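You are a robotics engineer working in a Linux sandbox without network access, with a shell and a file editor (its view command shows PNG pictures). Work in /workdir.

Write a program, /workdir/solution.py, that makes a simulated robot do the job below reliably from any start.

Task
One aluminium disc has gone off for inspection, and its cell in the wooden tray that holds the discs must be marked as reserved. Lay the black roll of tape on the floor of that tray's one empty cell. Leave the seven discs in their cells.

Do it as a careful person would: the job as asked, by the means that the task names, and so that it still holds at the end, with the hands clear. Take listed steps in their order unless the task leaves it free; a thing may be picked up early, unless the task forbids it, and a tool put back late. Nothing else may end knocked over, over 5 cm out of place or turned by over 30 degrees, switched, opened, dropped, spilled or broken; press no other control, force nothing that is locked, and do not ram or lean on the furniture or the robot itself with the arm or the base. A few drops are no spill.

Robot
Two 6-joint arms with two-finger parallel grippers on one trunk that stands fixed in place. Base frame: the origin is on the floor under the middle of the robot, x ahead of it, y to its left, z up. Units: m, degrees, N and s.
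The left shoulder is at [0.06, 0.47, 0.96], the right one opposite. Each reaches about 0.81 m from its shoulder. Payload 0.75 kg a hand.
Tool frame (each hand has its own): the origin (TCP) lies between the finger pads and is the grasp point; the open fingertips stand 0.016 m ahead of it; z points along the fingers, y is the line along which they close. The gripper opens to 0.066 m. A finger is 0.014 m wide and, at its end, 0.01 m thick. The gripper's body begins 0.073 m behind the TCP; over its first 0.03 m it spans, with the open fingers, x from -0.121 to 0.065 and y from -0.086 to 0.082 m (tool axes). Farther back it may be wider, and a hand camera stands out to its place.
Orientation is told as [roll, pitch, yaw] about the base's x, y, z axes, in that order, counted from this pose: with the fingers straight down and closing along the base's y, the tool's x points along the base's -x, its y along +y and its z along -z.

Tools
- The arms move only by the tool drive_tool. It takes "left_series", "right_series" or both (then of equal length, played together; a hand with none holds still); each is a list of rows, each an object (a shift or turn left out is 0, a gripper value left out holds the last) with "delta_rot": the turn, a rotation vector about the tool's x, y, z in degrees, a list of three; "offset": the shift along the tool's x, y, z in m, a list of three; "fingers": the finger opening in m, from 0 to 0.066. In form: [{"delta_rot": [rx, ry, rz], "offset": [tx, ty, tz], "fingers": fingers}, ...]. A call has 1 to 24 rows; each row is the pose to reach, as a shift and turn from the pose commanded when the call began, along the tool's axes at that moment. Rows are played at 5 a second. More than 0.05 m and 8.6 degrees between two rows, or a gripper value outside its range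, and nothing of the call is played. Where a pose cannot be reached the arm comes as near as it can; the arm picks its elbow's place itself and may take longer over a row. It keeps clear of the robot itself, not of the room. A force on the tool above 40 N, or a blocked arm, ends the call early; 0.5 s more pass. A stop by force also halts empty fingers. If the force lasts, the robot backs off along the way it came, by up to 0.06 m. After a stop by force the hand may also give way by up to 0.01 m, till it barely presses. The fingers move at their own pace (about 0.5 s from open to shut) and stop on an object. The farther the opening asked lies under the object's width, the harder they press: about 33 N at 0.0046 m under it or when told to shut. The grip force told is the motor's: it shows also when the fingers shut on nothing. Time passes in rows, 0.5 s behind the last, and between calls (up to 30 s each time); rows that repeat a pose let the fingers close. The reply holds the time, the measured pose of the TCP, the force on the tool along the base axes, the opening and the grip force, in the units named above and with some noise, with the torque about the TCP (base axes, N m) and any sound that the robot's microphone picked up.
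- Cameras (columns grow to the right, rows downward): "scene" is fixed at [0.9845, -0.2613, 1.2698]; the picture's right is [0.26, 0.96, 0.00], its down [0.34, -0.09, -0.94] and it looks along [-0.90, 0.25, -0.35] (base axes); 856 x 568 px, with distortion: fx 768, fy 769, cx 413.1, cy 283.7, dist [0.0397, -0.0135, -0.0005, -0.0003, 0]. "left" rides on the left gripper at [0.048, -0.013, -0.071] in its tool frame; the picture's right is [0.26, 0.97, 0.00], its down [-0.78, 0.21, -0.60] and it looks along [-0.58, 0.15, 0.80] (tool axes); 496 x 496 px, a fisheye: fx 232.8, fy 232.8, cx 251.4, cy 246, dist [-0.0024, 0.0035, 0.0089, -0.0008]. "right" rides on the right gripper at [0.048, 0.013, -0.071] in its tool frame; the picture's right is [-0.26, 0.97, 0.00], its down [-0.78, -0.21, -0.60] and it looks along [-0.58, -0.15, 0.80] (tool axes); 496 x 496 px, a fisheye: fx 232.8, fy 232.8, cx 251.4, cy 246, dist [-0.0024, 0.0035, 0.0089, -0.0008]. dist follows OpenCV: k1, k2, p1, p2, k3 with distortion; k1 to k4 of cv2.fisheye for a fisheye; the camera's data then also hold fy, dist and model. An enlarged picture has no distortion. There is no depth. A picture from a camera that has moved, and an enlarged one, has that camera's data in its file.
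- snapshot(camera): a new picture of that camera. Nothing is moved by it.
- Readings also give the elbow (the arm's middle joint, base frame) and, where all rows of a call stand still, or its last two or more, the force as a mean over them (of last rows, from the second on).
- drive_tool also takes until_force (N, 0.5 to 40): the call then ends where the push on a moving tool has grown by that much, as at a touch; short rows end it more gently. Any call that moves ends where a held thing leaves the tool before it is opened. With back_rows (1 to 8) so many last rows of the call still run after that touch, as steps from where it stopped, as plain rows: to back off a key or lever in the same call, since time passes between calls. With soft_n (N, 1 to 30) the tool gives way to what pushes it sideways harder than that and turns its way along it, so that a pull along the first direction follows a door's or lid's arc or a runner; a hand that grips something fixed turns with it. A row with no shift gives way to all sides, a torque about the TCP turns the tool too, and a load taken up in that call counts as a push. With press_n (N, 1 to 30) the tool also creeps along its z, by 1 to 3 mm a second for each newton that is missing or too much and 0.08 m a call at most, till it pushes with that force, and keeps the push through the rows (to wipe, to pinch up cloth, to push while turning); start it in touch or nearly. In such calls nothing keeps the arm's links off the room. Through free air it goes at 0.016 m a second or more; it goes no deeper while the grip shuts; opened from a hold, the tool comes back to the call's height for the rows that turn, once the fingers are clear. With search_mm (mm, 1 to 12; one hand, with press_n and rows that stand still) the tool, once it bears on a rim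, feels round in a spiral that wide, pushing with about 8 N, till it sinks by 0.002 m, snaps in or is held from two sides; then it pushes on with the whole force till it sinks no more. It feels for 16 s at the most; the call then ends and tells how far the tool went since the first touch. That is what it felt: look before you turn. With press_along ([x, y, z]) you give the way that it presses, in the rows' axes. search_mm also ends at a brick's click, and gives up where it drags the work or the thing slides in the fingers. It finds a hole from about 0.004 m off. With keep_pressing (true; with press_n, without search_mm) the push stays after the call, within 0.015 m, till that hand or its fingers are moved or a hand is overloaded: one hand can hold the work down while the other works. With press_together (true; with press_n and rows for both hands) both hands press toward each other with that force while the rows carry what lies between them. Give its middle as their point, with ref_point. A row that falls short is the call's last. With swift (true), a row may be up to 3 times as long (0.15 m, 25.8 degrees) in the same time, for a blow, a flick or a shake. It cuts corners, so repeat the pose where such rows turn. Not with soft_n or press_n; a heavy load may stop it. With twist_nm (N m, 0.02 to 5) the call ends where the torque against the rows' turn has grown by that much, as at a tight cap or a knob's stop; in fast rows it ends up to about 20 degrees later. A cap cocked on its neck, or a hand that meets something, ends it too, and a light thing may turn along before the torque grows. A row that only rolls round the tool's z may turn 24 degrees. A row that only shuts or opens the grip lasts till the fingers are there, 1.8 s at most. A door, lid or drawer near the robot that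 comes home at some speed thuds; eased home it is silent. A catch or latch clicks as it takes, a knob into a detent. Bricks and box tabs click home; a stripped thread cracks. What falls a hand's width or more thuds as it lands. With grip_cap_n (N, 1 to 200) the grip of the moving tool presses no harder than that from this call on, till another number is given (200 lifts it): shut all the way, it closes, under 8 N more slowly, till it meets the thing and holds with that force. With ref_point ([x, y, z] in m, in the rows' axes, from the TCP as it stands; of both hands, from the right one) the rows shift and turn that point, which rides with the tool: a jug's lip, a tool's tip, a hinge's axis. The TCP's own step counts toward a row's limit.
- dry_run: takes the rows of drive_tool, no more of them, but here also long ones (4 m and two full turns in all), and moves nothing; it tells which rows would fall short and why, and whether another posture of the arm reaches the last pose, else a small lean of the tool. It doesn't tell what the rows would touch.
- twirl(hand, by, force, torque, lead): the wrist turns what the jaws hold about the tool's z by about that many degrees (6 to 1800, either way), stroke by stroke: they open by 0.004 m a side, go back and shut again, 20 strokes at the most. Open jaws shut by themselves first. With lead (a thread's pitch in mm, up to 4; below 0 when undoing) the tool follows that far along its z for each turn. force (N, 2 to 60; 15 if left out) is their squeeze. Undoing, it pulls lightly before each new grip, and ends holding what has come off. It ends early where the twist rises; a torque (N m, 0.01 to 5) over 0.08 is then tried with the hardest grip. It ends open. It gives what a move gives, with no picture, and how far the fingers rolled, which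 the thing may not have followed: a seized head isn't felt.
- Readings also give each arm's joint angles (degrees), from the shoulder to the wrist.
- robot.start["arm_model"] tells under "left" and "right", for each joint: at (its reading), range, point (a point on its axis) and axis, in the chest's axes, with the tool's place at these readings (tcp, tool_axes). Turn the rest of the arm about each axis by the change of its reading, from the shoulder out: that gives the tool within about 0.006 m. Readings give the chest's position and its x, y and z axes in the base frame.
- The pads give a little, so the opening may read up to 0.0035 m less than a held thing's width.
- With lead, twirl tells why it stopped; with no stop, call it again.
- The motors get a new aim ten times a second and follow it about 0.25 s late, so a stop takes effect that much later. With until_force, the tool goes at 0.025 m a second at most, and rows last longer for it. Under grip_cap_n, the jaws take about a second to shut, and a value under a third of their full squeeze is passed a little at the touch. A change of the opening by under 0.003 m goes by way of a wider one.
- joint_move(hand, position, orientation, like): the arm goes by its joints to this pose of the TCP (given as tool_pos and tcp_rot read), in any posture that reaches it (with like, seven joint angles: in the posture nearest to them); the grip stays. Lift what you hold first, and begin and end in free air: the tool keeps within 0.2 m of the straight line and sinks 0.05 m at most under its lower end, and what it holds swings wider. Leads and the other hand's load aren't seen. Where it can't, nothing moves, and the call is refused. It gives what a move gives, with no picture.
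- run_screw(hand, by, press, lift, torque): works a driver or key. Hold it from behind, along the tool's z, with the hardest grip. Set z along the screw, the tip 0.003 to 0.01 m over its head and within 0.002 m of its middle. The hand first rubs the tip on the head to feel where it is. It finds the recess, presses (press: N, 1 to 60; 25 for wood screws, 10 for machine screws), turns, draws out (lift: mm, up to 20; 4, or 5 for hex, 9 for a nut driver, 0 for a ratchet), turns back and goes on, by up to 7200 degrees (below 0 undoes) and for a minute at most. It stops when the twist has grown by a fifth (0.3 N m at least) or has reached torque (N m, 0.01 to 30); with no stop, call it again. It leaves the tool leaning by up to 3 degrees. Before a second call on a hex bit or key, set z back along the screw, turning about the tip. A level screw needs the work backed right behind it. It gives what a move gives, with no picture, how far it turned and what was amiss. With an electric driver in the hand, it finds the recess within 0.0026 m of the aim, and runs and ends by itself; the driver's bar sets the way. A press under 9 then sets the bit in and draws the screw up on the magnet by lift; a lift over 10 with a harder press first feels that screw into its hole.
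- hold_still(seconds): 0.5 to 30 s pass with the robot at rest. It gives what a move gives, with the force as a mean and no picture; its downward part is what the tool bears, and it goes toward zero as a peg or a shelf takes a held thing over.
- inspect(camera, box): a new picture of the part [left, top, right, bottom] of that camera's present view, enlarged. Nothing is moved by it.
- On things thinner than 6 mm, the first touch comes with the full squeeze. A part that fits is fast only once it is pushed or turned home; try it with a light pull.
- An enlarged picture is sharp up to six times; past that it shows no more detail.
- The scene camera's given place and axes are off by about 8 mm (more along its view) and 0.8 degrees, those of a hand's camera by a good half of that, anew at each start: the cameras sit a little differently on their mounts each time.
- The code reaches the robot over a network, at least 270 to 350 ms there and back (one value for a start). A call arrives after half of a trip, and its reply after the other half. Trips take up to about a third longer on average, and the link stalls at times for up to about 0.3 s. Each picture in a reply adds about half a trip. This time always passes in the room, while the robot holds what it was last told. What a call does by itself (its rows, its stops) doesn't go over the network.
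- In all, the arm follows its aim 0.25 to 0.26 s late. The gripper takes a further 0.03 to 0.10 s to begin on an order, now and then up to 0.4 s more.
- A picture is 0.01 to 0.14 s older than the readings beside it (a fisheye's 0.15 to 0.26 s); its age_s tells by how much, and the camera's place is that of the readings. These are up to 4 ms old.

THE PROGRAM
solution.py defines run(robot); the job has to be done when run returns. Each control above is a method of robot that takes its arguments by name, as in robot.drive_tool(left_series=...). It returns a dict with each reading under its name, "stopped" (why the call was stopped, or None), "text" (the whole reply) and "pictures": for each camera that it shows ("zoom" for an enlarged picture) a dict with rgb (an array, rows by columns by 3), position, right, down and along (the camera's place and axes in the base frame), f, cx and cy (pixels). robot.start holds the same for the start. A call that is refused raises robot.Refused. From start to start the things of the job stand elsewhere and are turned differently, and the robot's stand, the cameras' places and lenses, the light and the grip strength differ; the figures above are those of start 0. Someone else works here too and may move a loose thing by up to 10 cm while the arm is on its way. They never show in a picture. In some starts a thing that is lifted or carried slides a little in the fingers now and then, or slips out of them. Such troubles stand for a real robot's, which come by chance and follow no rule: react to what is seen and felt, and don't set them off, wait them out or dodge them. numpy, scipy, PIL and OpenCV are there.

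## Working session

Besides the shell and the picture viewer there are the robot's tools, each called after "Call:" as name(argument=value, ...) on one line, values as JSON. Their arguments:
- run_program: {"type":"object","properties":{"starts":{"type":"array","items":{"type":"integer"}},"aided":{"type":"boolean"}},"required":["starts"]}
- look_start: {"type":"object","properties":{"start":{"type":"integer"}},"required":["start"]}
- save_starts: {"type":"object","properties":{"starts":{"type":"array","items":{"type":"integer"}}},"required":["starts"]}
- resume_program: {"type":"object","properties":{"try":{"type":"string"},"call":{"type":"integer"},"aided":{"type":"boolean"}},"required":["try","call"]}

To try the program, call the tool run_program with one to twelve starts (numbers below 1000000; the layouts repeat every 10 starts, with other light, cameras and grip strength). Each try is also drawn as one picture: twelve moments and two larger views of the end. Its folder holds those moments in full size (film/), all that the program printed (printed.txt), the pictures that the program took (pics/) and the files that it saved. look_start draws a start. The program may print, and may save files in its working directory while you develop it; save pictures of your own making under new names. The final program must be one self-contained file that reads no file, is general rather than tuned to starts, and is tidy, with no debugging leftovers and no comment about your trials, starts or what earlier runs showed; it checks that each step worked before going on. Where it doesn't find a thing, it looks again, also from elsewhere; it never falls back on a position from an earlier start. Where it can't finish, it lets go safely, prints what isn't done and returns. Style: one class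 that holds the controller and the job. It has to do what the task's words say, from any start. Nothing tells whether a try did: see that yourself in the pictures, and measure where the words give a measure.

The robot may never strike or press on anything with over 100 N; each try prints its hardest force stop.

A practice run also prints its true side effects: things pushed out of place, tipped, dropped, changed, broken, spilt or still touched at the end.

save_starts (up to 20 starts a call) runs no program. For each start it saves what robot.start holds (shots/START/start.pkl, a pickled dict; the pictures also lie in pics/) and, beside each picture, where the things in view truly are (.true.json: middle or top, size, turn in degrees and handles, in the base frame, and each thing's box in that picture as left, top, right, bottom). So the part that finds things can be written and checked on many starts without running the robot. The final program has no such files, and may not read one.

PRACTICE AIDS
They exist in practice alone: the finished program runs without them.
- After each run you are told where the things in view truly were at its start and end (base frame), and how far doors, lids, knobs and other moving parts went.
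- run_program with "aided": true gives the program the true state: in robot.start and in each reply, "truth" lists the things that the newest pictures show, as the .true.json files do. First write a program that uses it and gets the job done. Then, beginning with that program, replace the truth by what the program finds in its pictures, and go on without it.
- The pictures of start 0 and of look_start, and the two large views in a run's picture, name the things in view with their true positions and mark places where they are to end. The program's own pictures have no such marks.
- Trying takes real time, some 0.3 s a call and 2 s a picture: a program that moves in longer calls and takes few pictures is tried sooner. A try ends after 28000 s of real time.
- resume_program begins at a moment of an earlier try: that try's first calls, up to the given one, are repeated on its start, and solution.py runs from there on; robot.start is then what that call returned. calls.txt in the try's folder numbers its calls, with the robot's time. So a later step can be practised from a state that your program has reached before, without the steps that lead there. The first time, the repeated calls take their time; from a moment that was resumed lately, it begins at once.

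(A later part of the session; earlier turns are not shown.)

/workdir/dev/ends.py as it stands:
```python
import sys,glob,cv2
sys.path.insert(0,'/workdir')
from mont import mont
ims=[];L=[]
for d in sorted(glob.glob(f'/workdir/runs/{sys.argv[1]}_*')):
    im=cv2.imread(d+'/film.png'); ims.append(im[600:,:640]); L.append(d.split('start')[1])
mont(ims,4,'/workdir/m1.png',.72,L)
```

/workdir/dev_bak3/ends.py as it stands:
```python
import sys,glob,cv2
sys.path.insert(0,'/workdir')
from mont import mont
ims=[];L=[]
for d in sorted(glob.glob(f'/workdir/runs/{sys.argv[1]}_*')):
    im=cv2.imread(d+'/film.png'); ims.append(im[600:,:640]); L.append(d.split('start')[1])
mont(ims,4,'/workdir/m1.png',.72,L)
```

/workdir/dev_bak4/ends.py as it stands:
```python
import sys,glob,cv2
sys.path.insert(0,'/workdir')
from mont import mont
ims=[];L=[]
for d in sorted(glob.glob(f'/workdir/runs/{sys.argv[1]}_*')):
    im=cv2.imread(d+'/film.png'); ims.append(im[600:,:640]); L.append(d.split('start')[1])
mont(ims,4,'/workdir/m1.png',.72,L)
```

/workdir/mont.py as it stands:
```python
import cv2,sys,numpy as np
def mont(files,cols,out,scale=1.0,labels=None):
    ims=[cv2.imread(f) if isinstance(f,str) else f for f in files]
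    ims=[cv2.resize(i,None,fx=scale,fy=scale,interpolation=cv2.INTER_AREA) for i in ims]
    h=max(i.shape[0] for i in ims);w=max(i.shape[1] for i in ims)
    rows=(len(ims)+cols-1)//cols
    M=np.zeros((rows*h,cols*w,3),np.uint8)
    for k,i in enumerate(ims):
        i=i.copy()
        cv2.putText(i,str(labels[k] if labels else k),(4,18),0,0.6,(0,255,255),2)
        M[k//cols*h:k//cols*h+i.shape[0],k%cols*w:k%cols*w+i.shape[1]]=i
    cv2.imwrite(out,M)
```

View /workdir/m1.png

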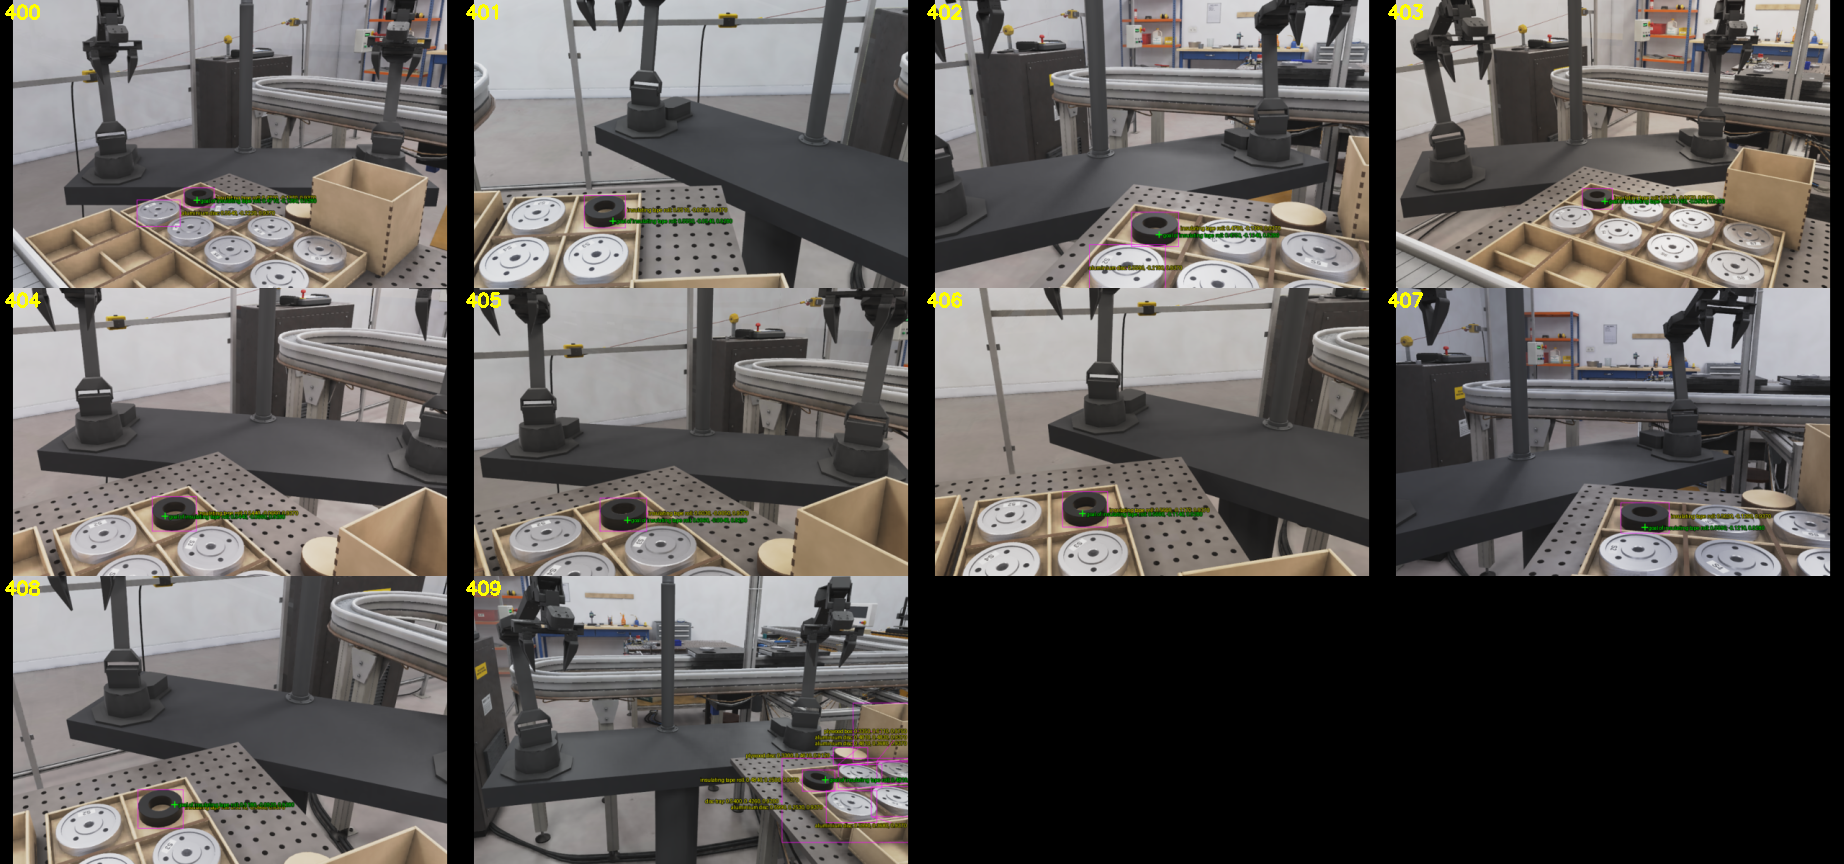

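View /workdir/runs/039_start401/film.png

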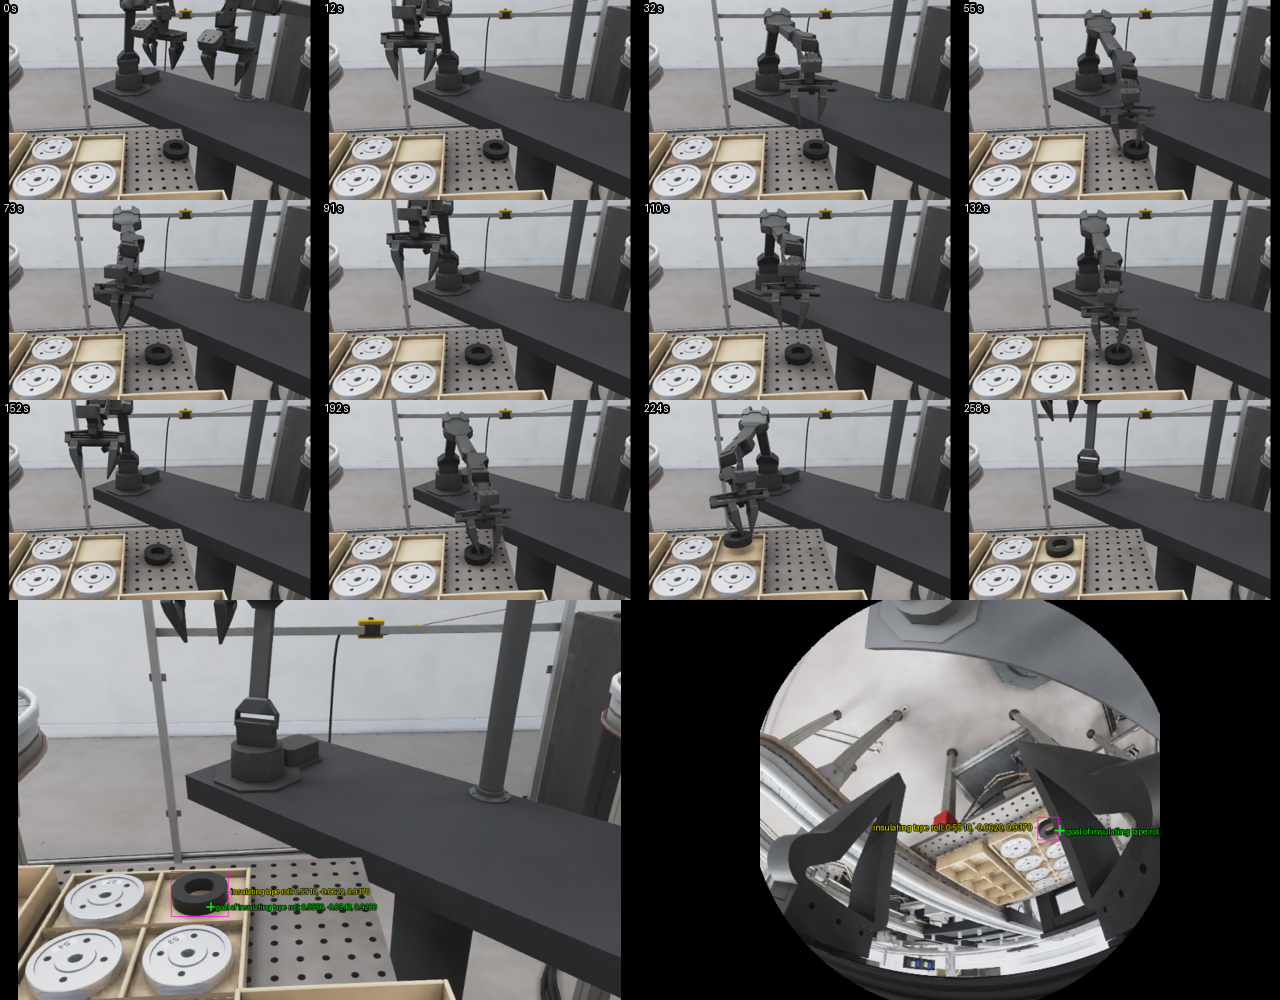

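Call:
run_program(starts=[510,511,512,513,514,515,516,517,518,519])

```text
start 510: the program ran to its end; ended at 155 s after 89 calls; force stops 0; side effects: none; picture: runs/040_start510/film.png
truly, at the start (base frame, m): insulating tape roll middle [0.355, -0.042, 0.909], turned 111.0 degrees; disc tray cell 1 top [0.471, -0.139, 0.928], turned -45.0 degrees; plywood disc middle [0.511, 0.115, 0.912], turned -45.0 degrees; aluminium disc middle [0.554, -0.222, 0.937], turned -45.0 degrees; aluminium disc middle [0.552, -0.057, 0.937], turned -5.0 degrees; aluminium disc middle [0.636, -0.141, 0.937], turned -5.0 degrees; aluminium disc middle [0.634, 0.024, 0.937], turned 35.0 degrees; plywood box middle [0.621, 0.218, 0.975], turned -45.0 degrees; disc tray middle [0.635, -0.058, 0.92], turned -45.0 degrees
truly, at the end (base frame, m): insulating tape roll middle [0.472, -0.141, 0.937], turned 56.0 degrees; disc tray cell 1 top [0.471, -0.139, 0.928], turned -45.0 degrees; aluminium disc middle [0.554, -0.222, 0.937], turned -45.0 degrees; plywood box middle [0.621, 0.218, 0.975], turned -45.0 degrees
Done: the roll of tape lies on the floor of the empty cell.

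start 511: the program ran to its end; ended at 117 s after 70 calls; force stops 0; side effects: none; picture: runs/040_start511/film.png
truly, at the start (base frame, m): insulating tape roll middle [0.399, 0.071, 0.909], turned -53.0 degrees; disc tray cell 1 top [0.555, -0.054, 0.928], turned -45.0 degrees; plywood disc middle [0.595, 0.199, 0.912], turned -45.0 degrees; aluminium disc middle [0.639, -0.138, 0.937], turned -45.0 degrees; aluminium disc middle [0.636, 0.027, 0.937], turned -5.0 degrees
truly, at the end (base frame, m): insulating tape roll middle [0.552, -0.059, 0.937], turned -79.0 degrees; disc tray cell 1 top [0.555, -0.054, 0.928], turned -45.0 degrees
Done: the roll of tape lies on the floor of the empty cell.

start 512: the program ran to its end; ended at 150 s after 87 calls; force stops 0; side effects: none; picture: runs/040_start512/film.png
truly, at the start (base frame, m): insulating tape roll middle [0.355, -0.003, 0.909], turned -44.0 degrees; disc tray cell 1 top [0.475, -0.134, 0.928], turned -45.0 degrees; aluminium disc middle [0.559, -0.218, 0.937], turned -45.0 degrees; plywood disc middle [0.515, 0.12, 0.912], turned -45.0 degrees; aluminium disc middle [0.556, -0.053, 0.937], turned -5.0 degrees; aluminium disc middle [0.64, -0.136, 0.937], turned -5.0 degrees; aluminium disc middle [0.638, 0.028, 0.937], turned 35.0 degrees; disc tray middle [0.639, -0.054, 0.92], turned -45.0 degrees; plywood box middle [0.625, 0.222, 0.975], turned -45.0 degrees
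truly, at the end (base frame, m): insulating tape roll middle [0.479, -0.142, 0.937], turned -103.0 degrees; disc tray cell 1 top [0.475, -0.134, 0.928], turned -45.0 degrees; aluminium disc middle [0.559, -0.218, 0.937], turned -45.0 degrees
Done: the roll of tape lies on the floor of the empty cell.

start 513: the program ran to its end; ended at 114 s after 68 calls; force stops 0; side effects: none; picture: runs/040_start513/film.png
truly, at the start (base frame, m): insulating tape roll middle [0.383, -0.001, 0.909], turned -102.0 degrees; disc tray cell 1 top [0.516, -0.093, 0.928], turned -45.0 degrees; plywood disc middle [0.556, 0.161, 0.912], turned -45.0 degrees; aluminium disc middle [0.6, -0.177, 0.937], turned -45.0 degrees; aluminium disc middle [0.598, -0.012, 0.937], turned -5.0 degrees; aluminium disc middle [0.679, 0.069, 0.937], turned 35.0 degrees; aluminium disc middle [0.681, -0.095, 0.937], turned -5.0 degrees; disc tray middle [0.68, -0.013, 0.92], turned -45.0 degrees
truly, at the end (base frame, m): insulating tape roll middle [0.517, -0.099, 0.937], turned -153.0 degrees; disc tray cell 1 top [0.516, -0.093, 0.928], turned -45.0 degrees
Done: the roll of tape lies on the floor of the empty cell.

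start 514: the program ran to its end; ended at 125 s after 69 calls; force stops 0; side effects: none; picture: runs/040_start514/film.png
truly, at the start (base frame, m): insulating tape roll middle [0.482, 0.055, 0.909], turned 98.0 degrees; disc tray cell 1 top [0.544, -0.066, 0.928], turned -45.0 degrees; aluminium disc middle [0.627, -0.149, 0.937], turned -45.0 degrees; aluminium disc middle [0.625, 0.016, 0.937], turned -5.0 degrees
truly, at the end (base frame, m): insulating tape roll middle [0.541, -0.065, 0.937], turned 116.0 degrees; disc tray cell 1 top [0.544, -0.066, 0.928], turned -45.0 degrees
Done: the roll of tape lies on the floor of the empty cell.

start 515: the program ran to its end; ended at 161 s after 98 calls; force stops 0; side effects: none; picture: runs/040_start515/film.png
truly, at the start (base frame, m): insulating tape roll middle [0.546, 0.13, 0.909], turned 1.0 degrees; disc tray cell 1 top [0.606, -0.004, 0.928], turned -45.0 degrees; plywood disc middle [0.646, 0.25, 0.912], turned -45.0 degrees; aluminium disc middle [0.687, 0.078, 0.937], turned -5.0 degrees; aluminium disc middle [0.689, -0.087, 0.937], turned -45.0 degrees
truly, at the end (base frame, m): insulating tape roll middle [0.602, -0.008, 0.937], turned 26.0 degrees; disc tray cell 1 top [0.606, -0.004, 0.928], turned -45.0 degrees
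Done: the roll of tape lies on the floor of the empty cell.

start 516: the program ran to its end; ended at 111 s after 65 calls; force stops 0; side effects: none; picture: runs/040_start516/film.png
truly, at the start (base frame, m): insulating tape roll middle [0.477, -0.218, 0.909], turned 128.0 degrees; disc tray cell 1 top [0.566, -0.114, 0.928], turned -45.0 degrees; aluminium disc middle [0.65, -0.197, 0.937], turned -45.0 degrees
truly, at the end (base frame, m): insulating tape roll middle [0.565, -0.113, 0.937], turned 133.0 degrees; disc tray cell 1 top [0.566, -0.114, 0.928], turned -45.0 degrees
Done: the roll of tape lies on the floor of the empty cell.

start 517: the program ran to its end; ended at 113 s after 67 calls; force stops 0; side effects: none; picture: runs/040_start517/film.png
truly, at the start (base frame, m): insulating tape roll middle [0.426, -0.005, 0.909], turned -45.0 degrees; disc tray cell 1 top [0.559, -0.121, 0.928], turned -45.0 degrees; aluminium disc middle [0.643, -0.204, 0.937], turned -45.0 degrees; plywood disc middle [0.6, 0.133, 0.912], turned -45.0 degrees; aluminium disc middle [0.641, -0.04, 0.937], turned -5.0 degrees
truly, at the end (base frame, m): insulating tape roll middle [0.562, -0.127, 0.937], turned -80.0 degrees; disc tray cell 1 top [0.559, -0.121, 0.928], turned -45.0 degrees
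Done: the roll of tape lies on the floor of the empty cell.

start 518: the program ran to its end; ended at 158 s after 96 calls; force stops 0; side effects: none; picture: runs/040_start518/film.png
truly, at the start (base frame, m): insulating tape roll middle [0.269, -0.055, 0.909], turned 54.0 degrees; disc tray cell 1 top [0.518, -0.092, 0.928], turned -45.0 degrees; aluminium disc middle [0.601, -0.175, 0.937], turned -45.0 degrees; plywood disc middle [0.558, 0.162, 0.912], turned -45.0 degrees; aluminium disc middle [0.599, -0.011, 0.937], turned -5.0 degrees; aluminium disc middle [0.68, 0.071, 0.937], turned 35.0 degrees; aluminium disc middle [0.682, -0.094, 0.937], turned -5.0 degrees; disc tray middle [0.682, -0.011, 0.92], turned -45.0 degrees
truly, at the end (base frame, m): insulating tape roll middle [0.517, -0.093, 0.937], turned 86.0 degrees; disc tray cell 1 top [0.518, -0.092, 0.928], turned -45.0 degrees
Done: the roll of tape lies on the floor of the empty cell.

start 519: the program ran to its end; ended at 187 s after 119 calls; force stops 0; side effects: none; picture: runs/040_start519/film.png
truly, at the start (base frame, m): insulating tape roll middle [0.327, 0.239, 0.909], turned -58.0 degrees; disc tray cell 1 top [0.481, 0.253, 0.928], turned 0.0 degrees; plywood disc middle [0.33, 0.461, 0.912], turned 0.0 degrees; aluminium disc middle [0.481, 0.368, 0.937], turned 40.0 degrees; aluminium disc middle [0.481, 0.483, 0.937], turned 80.0 degrees; plywood box middle [0.335, 0.611, 0.975], turned 0.0 degrees; disc tray middle [0.54, 0.426, 0.92], turned 0.0 degrees; aluminium disc middle [0.599, 0.253, 0.937], turned 0.0 degrees; aluminium disc middle [0.599, 0.368, 0.937], turned 40.0 degrees; aluminium disc middle [0.481, 0.598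, 0.937], turned 120.0 degrees; aluminium disc middle [0.599, 0.483, 0.937], turned 80.0 degrees
truly, at the end (base frame, m): insulating tape roll middle [0.484, 0.253, 0.937], turned -58.0 degrees; disc tray cell 1 top [0.481, 0.253, 0.928], turned 0.0 degrees; plywood disc middle [0.33, 0.461, 0.912], turned 0.0 degrees; aluminium disc middle [0.481, 0.368, 0.937], turned 40.0 degrees; aluminium disc middle [0.481, 0.483, 0.937], turned 80.0 degrees; disc tray middle [0.54, 0.426, 0.92], turned 0.0 degrees; aluminium disc middle [0.481, 0.598, 0.937], turned 120.0 degrees; aluminium disc middle [0.599, 0.368, 0.937], turned 40.0 degrees; aluminium disc middle [0.599, 0.483, 0.937], turned 80.0 degrees; aluminium disc middle [0.599, 0.253, 0.937], turned 0.0 degrees
Done: the roll of tape lies on the floor of the empty cell.
```

```bash
cd /workdir; python3 dev/ends.py 040; cp m1.png m2.png; python3 - <<'E'
import sys,glob,cv2
sys.path.insert(0,'/workdir')
from mont import mont
import numpy as np
ims=[];L=[]
for s in (510,512,515,518,519):
    fs=[f for f in sorted(glob.glob(f'/workdir/runs/040_start{s}/pics/*.png')) if 'scene' not in f and '/000_' not in f]
    print(s,len(fs),' '.join(l.split()[0] for l in open(f'/workdir/runs/040_start{s}/calls.txt') if 'snapshot' in l))
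    for f in fs[1:9]:
        ims.append(cv2.imread(f)[:340]); L.append(f'{s}:'+f.split('/')[-1][:3])
mont(ims,8,'/workdir/m1.png',.48,L)
E
```

```text
510 13 1 4 6 8 9 11 20 25 26 28 37 44 55 62 70 86 87 88
512 11 1 5 6 8 17 22 23 25 32 38 52 59 67 84 85 86
515 12 1 4 5 7 16 23 40 41 44 54 61 71 78 82 95 96 97
518 13 1 5 6 8 14 24 30 31 33 35 46 53 63 71 77 93 94 95
519 14 1 4 5 7 17 24 34 43 52 53 55 62 68 81 83 91 94 99 116 117 118
```

View /workdir/m1.png

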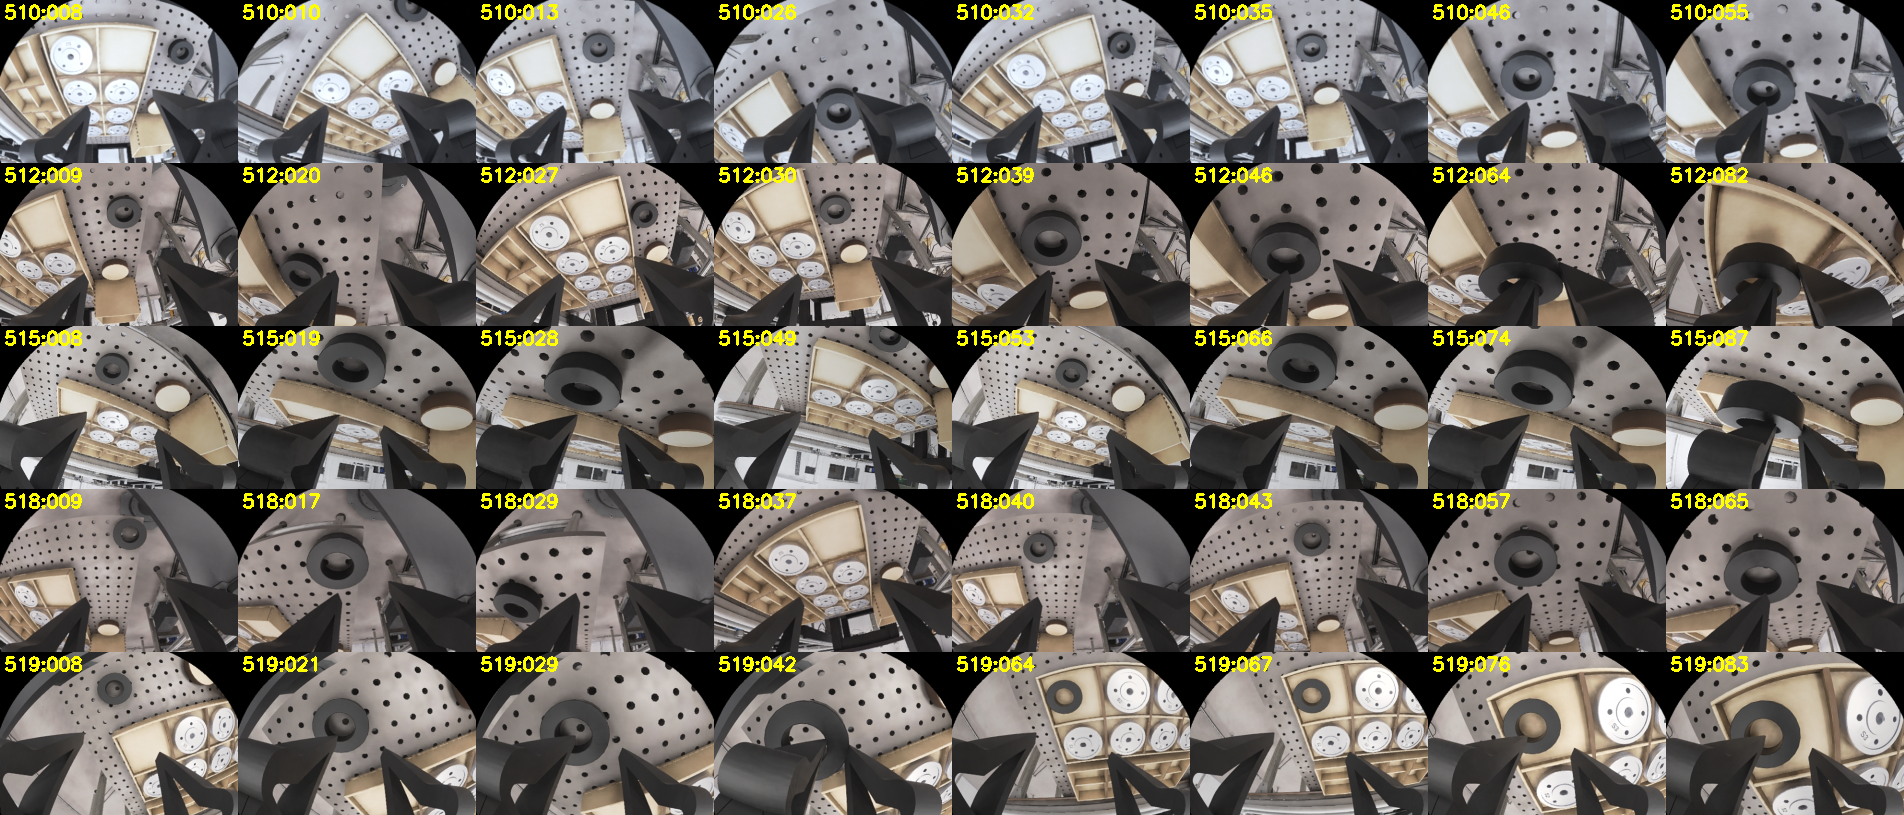

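View /workdir/m2.png

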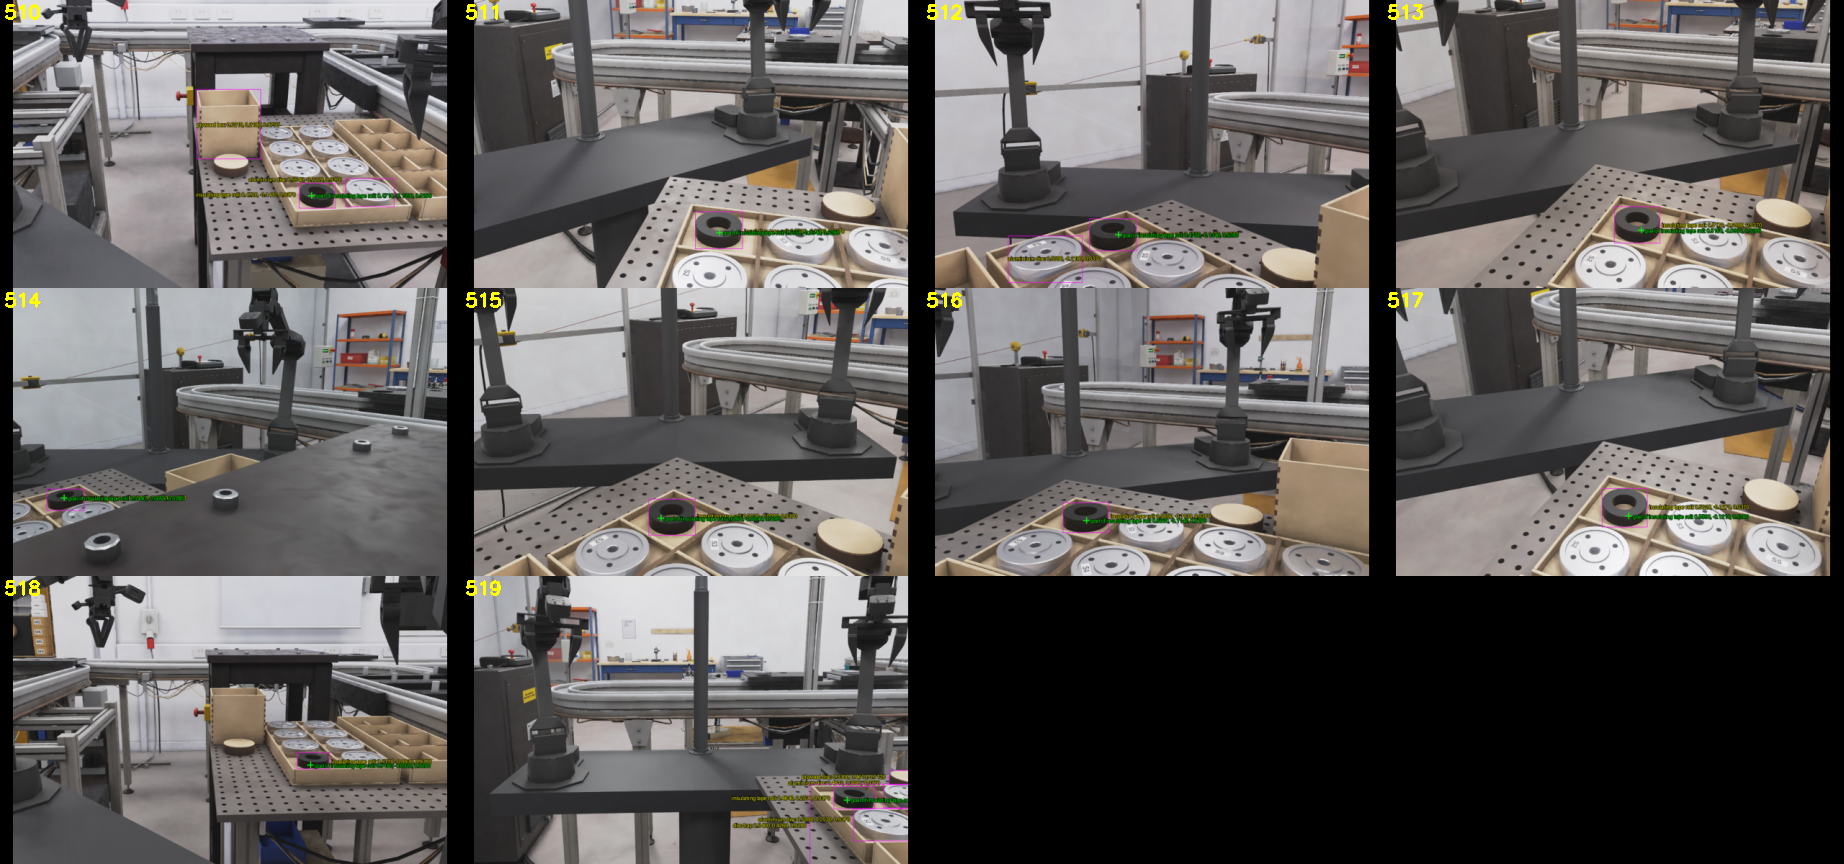

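```bash
cd /workdir; sed -n '23,41p' runs/040_start515/calls.txt | tr '\n' ';'; echo; sed -n '34,53p' runs/040_start519/calls.txt | tr '\n' ';'; echo; ls runs/040_start519/pics/*.png | xargs -n1 basename | tr '\n' ' '; ls runs/040_start515/film runs/040_start519/film | tr '\n' ' '; python3 - <<'E'
import sys,glob,cv2
sys.path.insert(0,'/workdir')
from mont import mont
ims=[];L=[]
fs=[f for f in sorted(glob.glob('/workdir/runs/040_start519/pics/*.png')) if 'scene' not in f and '/000_' not in f]
for f in fs[4:14]:
    ims.append(cv2.imread(f)[:300,60:420]); L.append('519:'+f.split('/')[-1][:3])
mont(ims,5,'/workdir/m1.png',1,L)
im=cv2.imread('/workdir/runs/040_start515/film.png')[:600]; cv2.imwrite('/workdir/m2.png',im)
E
```

```text
23 43.0 s snapshot;24 45.0 s drive_tool;25 46.5 s drive_tool;26 47.9 s drive_tool;27 49.3 s drive_tool;28 50.8 s drive_tool;29 52.0 s drive_tool;30 53.4 s drive_tool;31 56.2 s drive_tool;32 57.2 s drive_tool;33 58.6 s drive_tool;34 60.1 s drive_tool;35 61.3 s drive_tool;36 62.7 s drive_tool;37 64.5 s drive_tool;38 66.2 s drive_tool;39 67.4 s drive_tool;40 67.7 s snapshot;41 69.0 s snapshot;
34 56.5 s snapshot;35 58.9 s drive_tool;36 60.4 s drive_tool;37 61.8 s drive_tool;38 63.3 s drive_tool;39 64.8 s drive_tool;40 66.2 s drive_tool;41 67.7 s drive_tool;42 69.2 s drive_tool;43 69.5 s snapshot;44 71.4 s drive_tool;45 72.9 s drive_tool;46 74.8 s drive_tool;47 76.2 s drive_tool;48 77.7 s drive_tool;49 79.1 s drive_tool;50 80.8 s drive_tool;51 82.9 s drive_tool;52 83.2 s snapshot;53 84.8 s snapshot;
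000_left.png 000_right.png 000_scene.png 001_scene.png 005_left.png 006_scene.png 008_left.png 021_left.png 029_left.png 042_left.png 053_scene.png 064_left.png 065_scene.png 067_left.png 076_left.png 083_left.png 099_left.png 101_scene.png 110_left.png 113_scene.png 118_left.png 138_left.png 139_scene.png 140_left.png runs/040_start515/film: 00_0s.png 01_7s.png 02_29s.png 03_42s.png 04_54s.png 05_69s.png 06_88s.png 07_105s.png 08_118s.png 09_128s.png 10_153s.png 11_161s.png  runs/040_start519/film: 00_0s.png 01_10s.png 02_25s.png 03_43s.png 04_61s.png 05_75s.png 06_85s.png 07_106s.png 08_127s.png 09_146s.png 10_164s.png 11_187s.png 
```

View /workdir/m1.png

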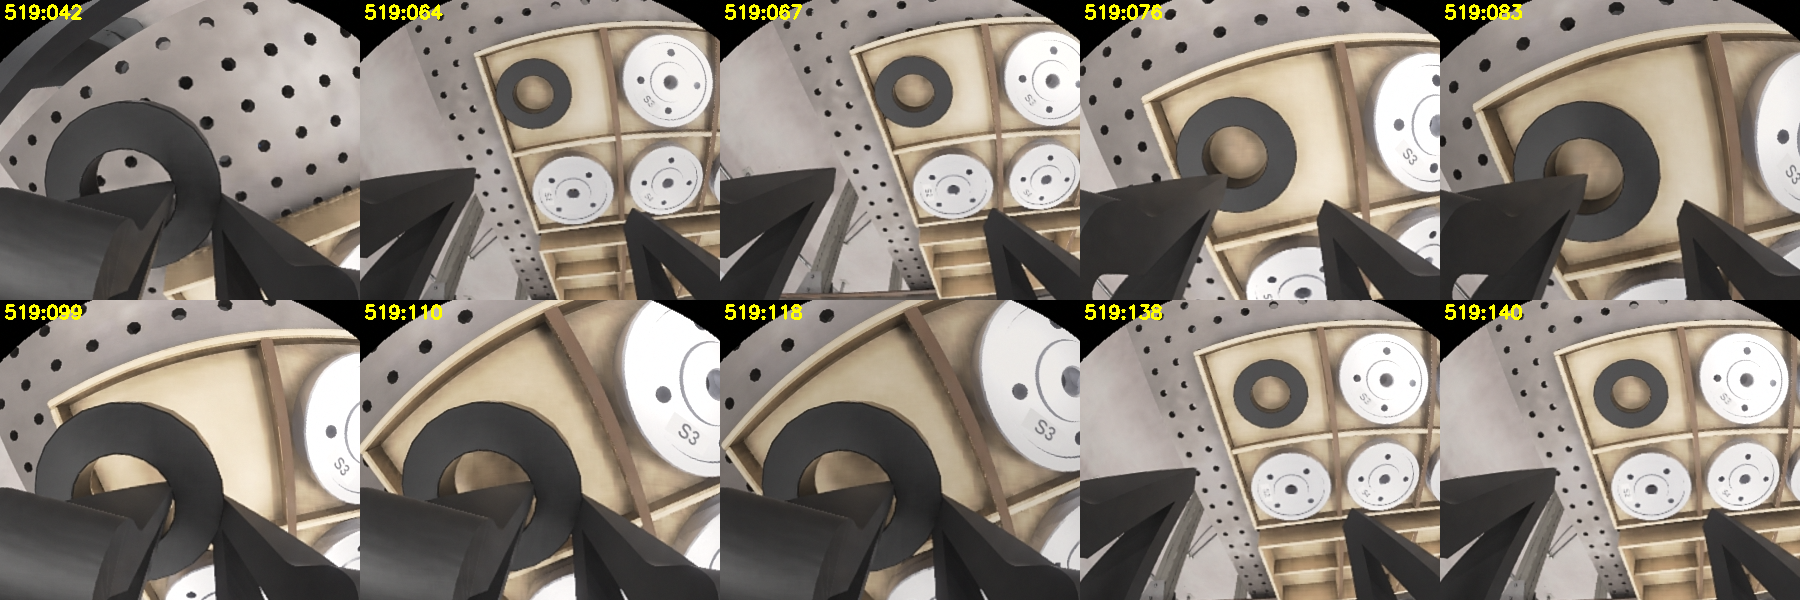

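View /workdir/m2.png

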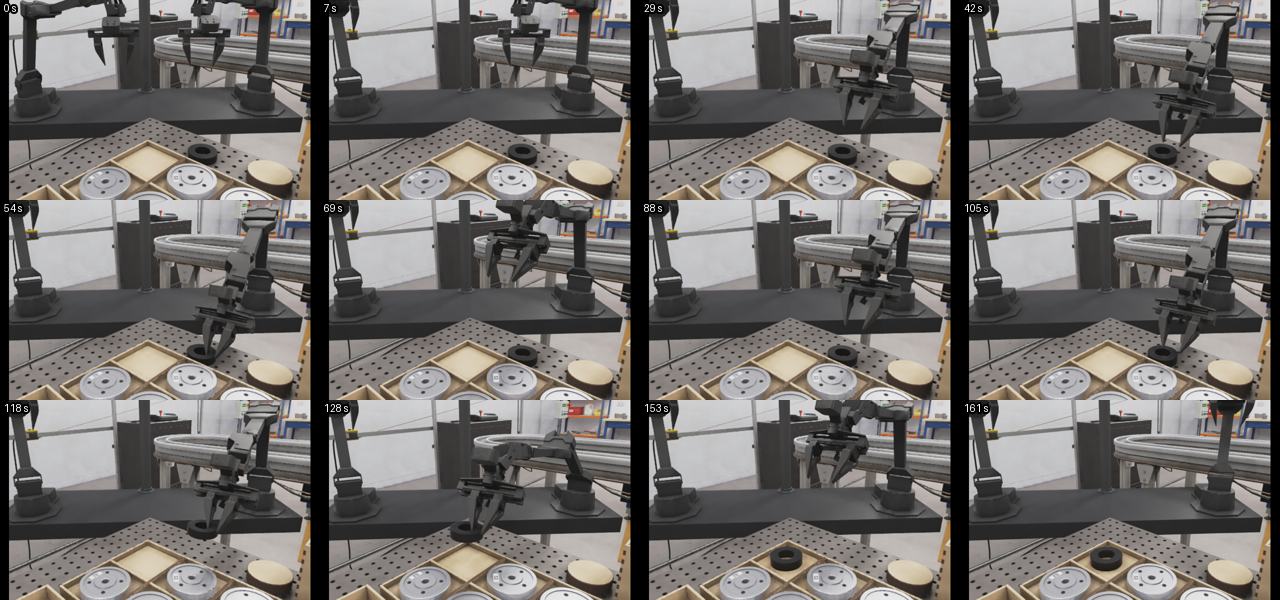

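```bash
cd /workdir && cmp solution.py final_v2.py && echo same && python3 -m py_compile solution.py && echo compiles && wc -l solution.py && grep -nE "open\(|truth|pickle|imwrite|\.save\(|^class |^def " solution.py; ls runs | tail -3
```

```text
same
compiles
1140 solution.py
12:class TapeJob:
1139:def run(robot):
040_start517
040_start518
040_start519
```

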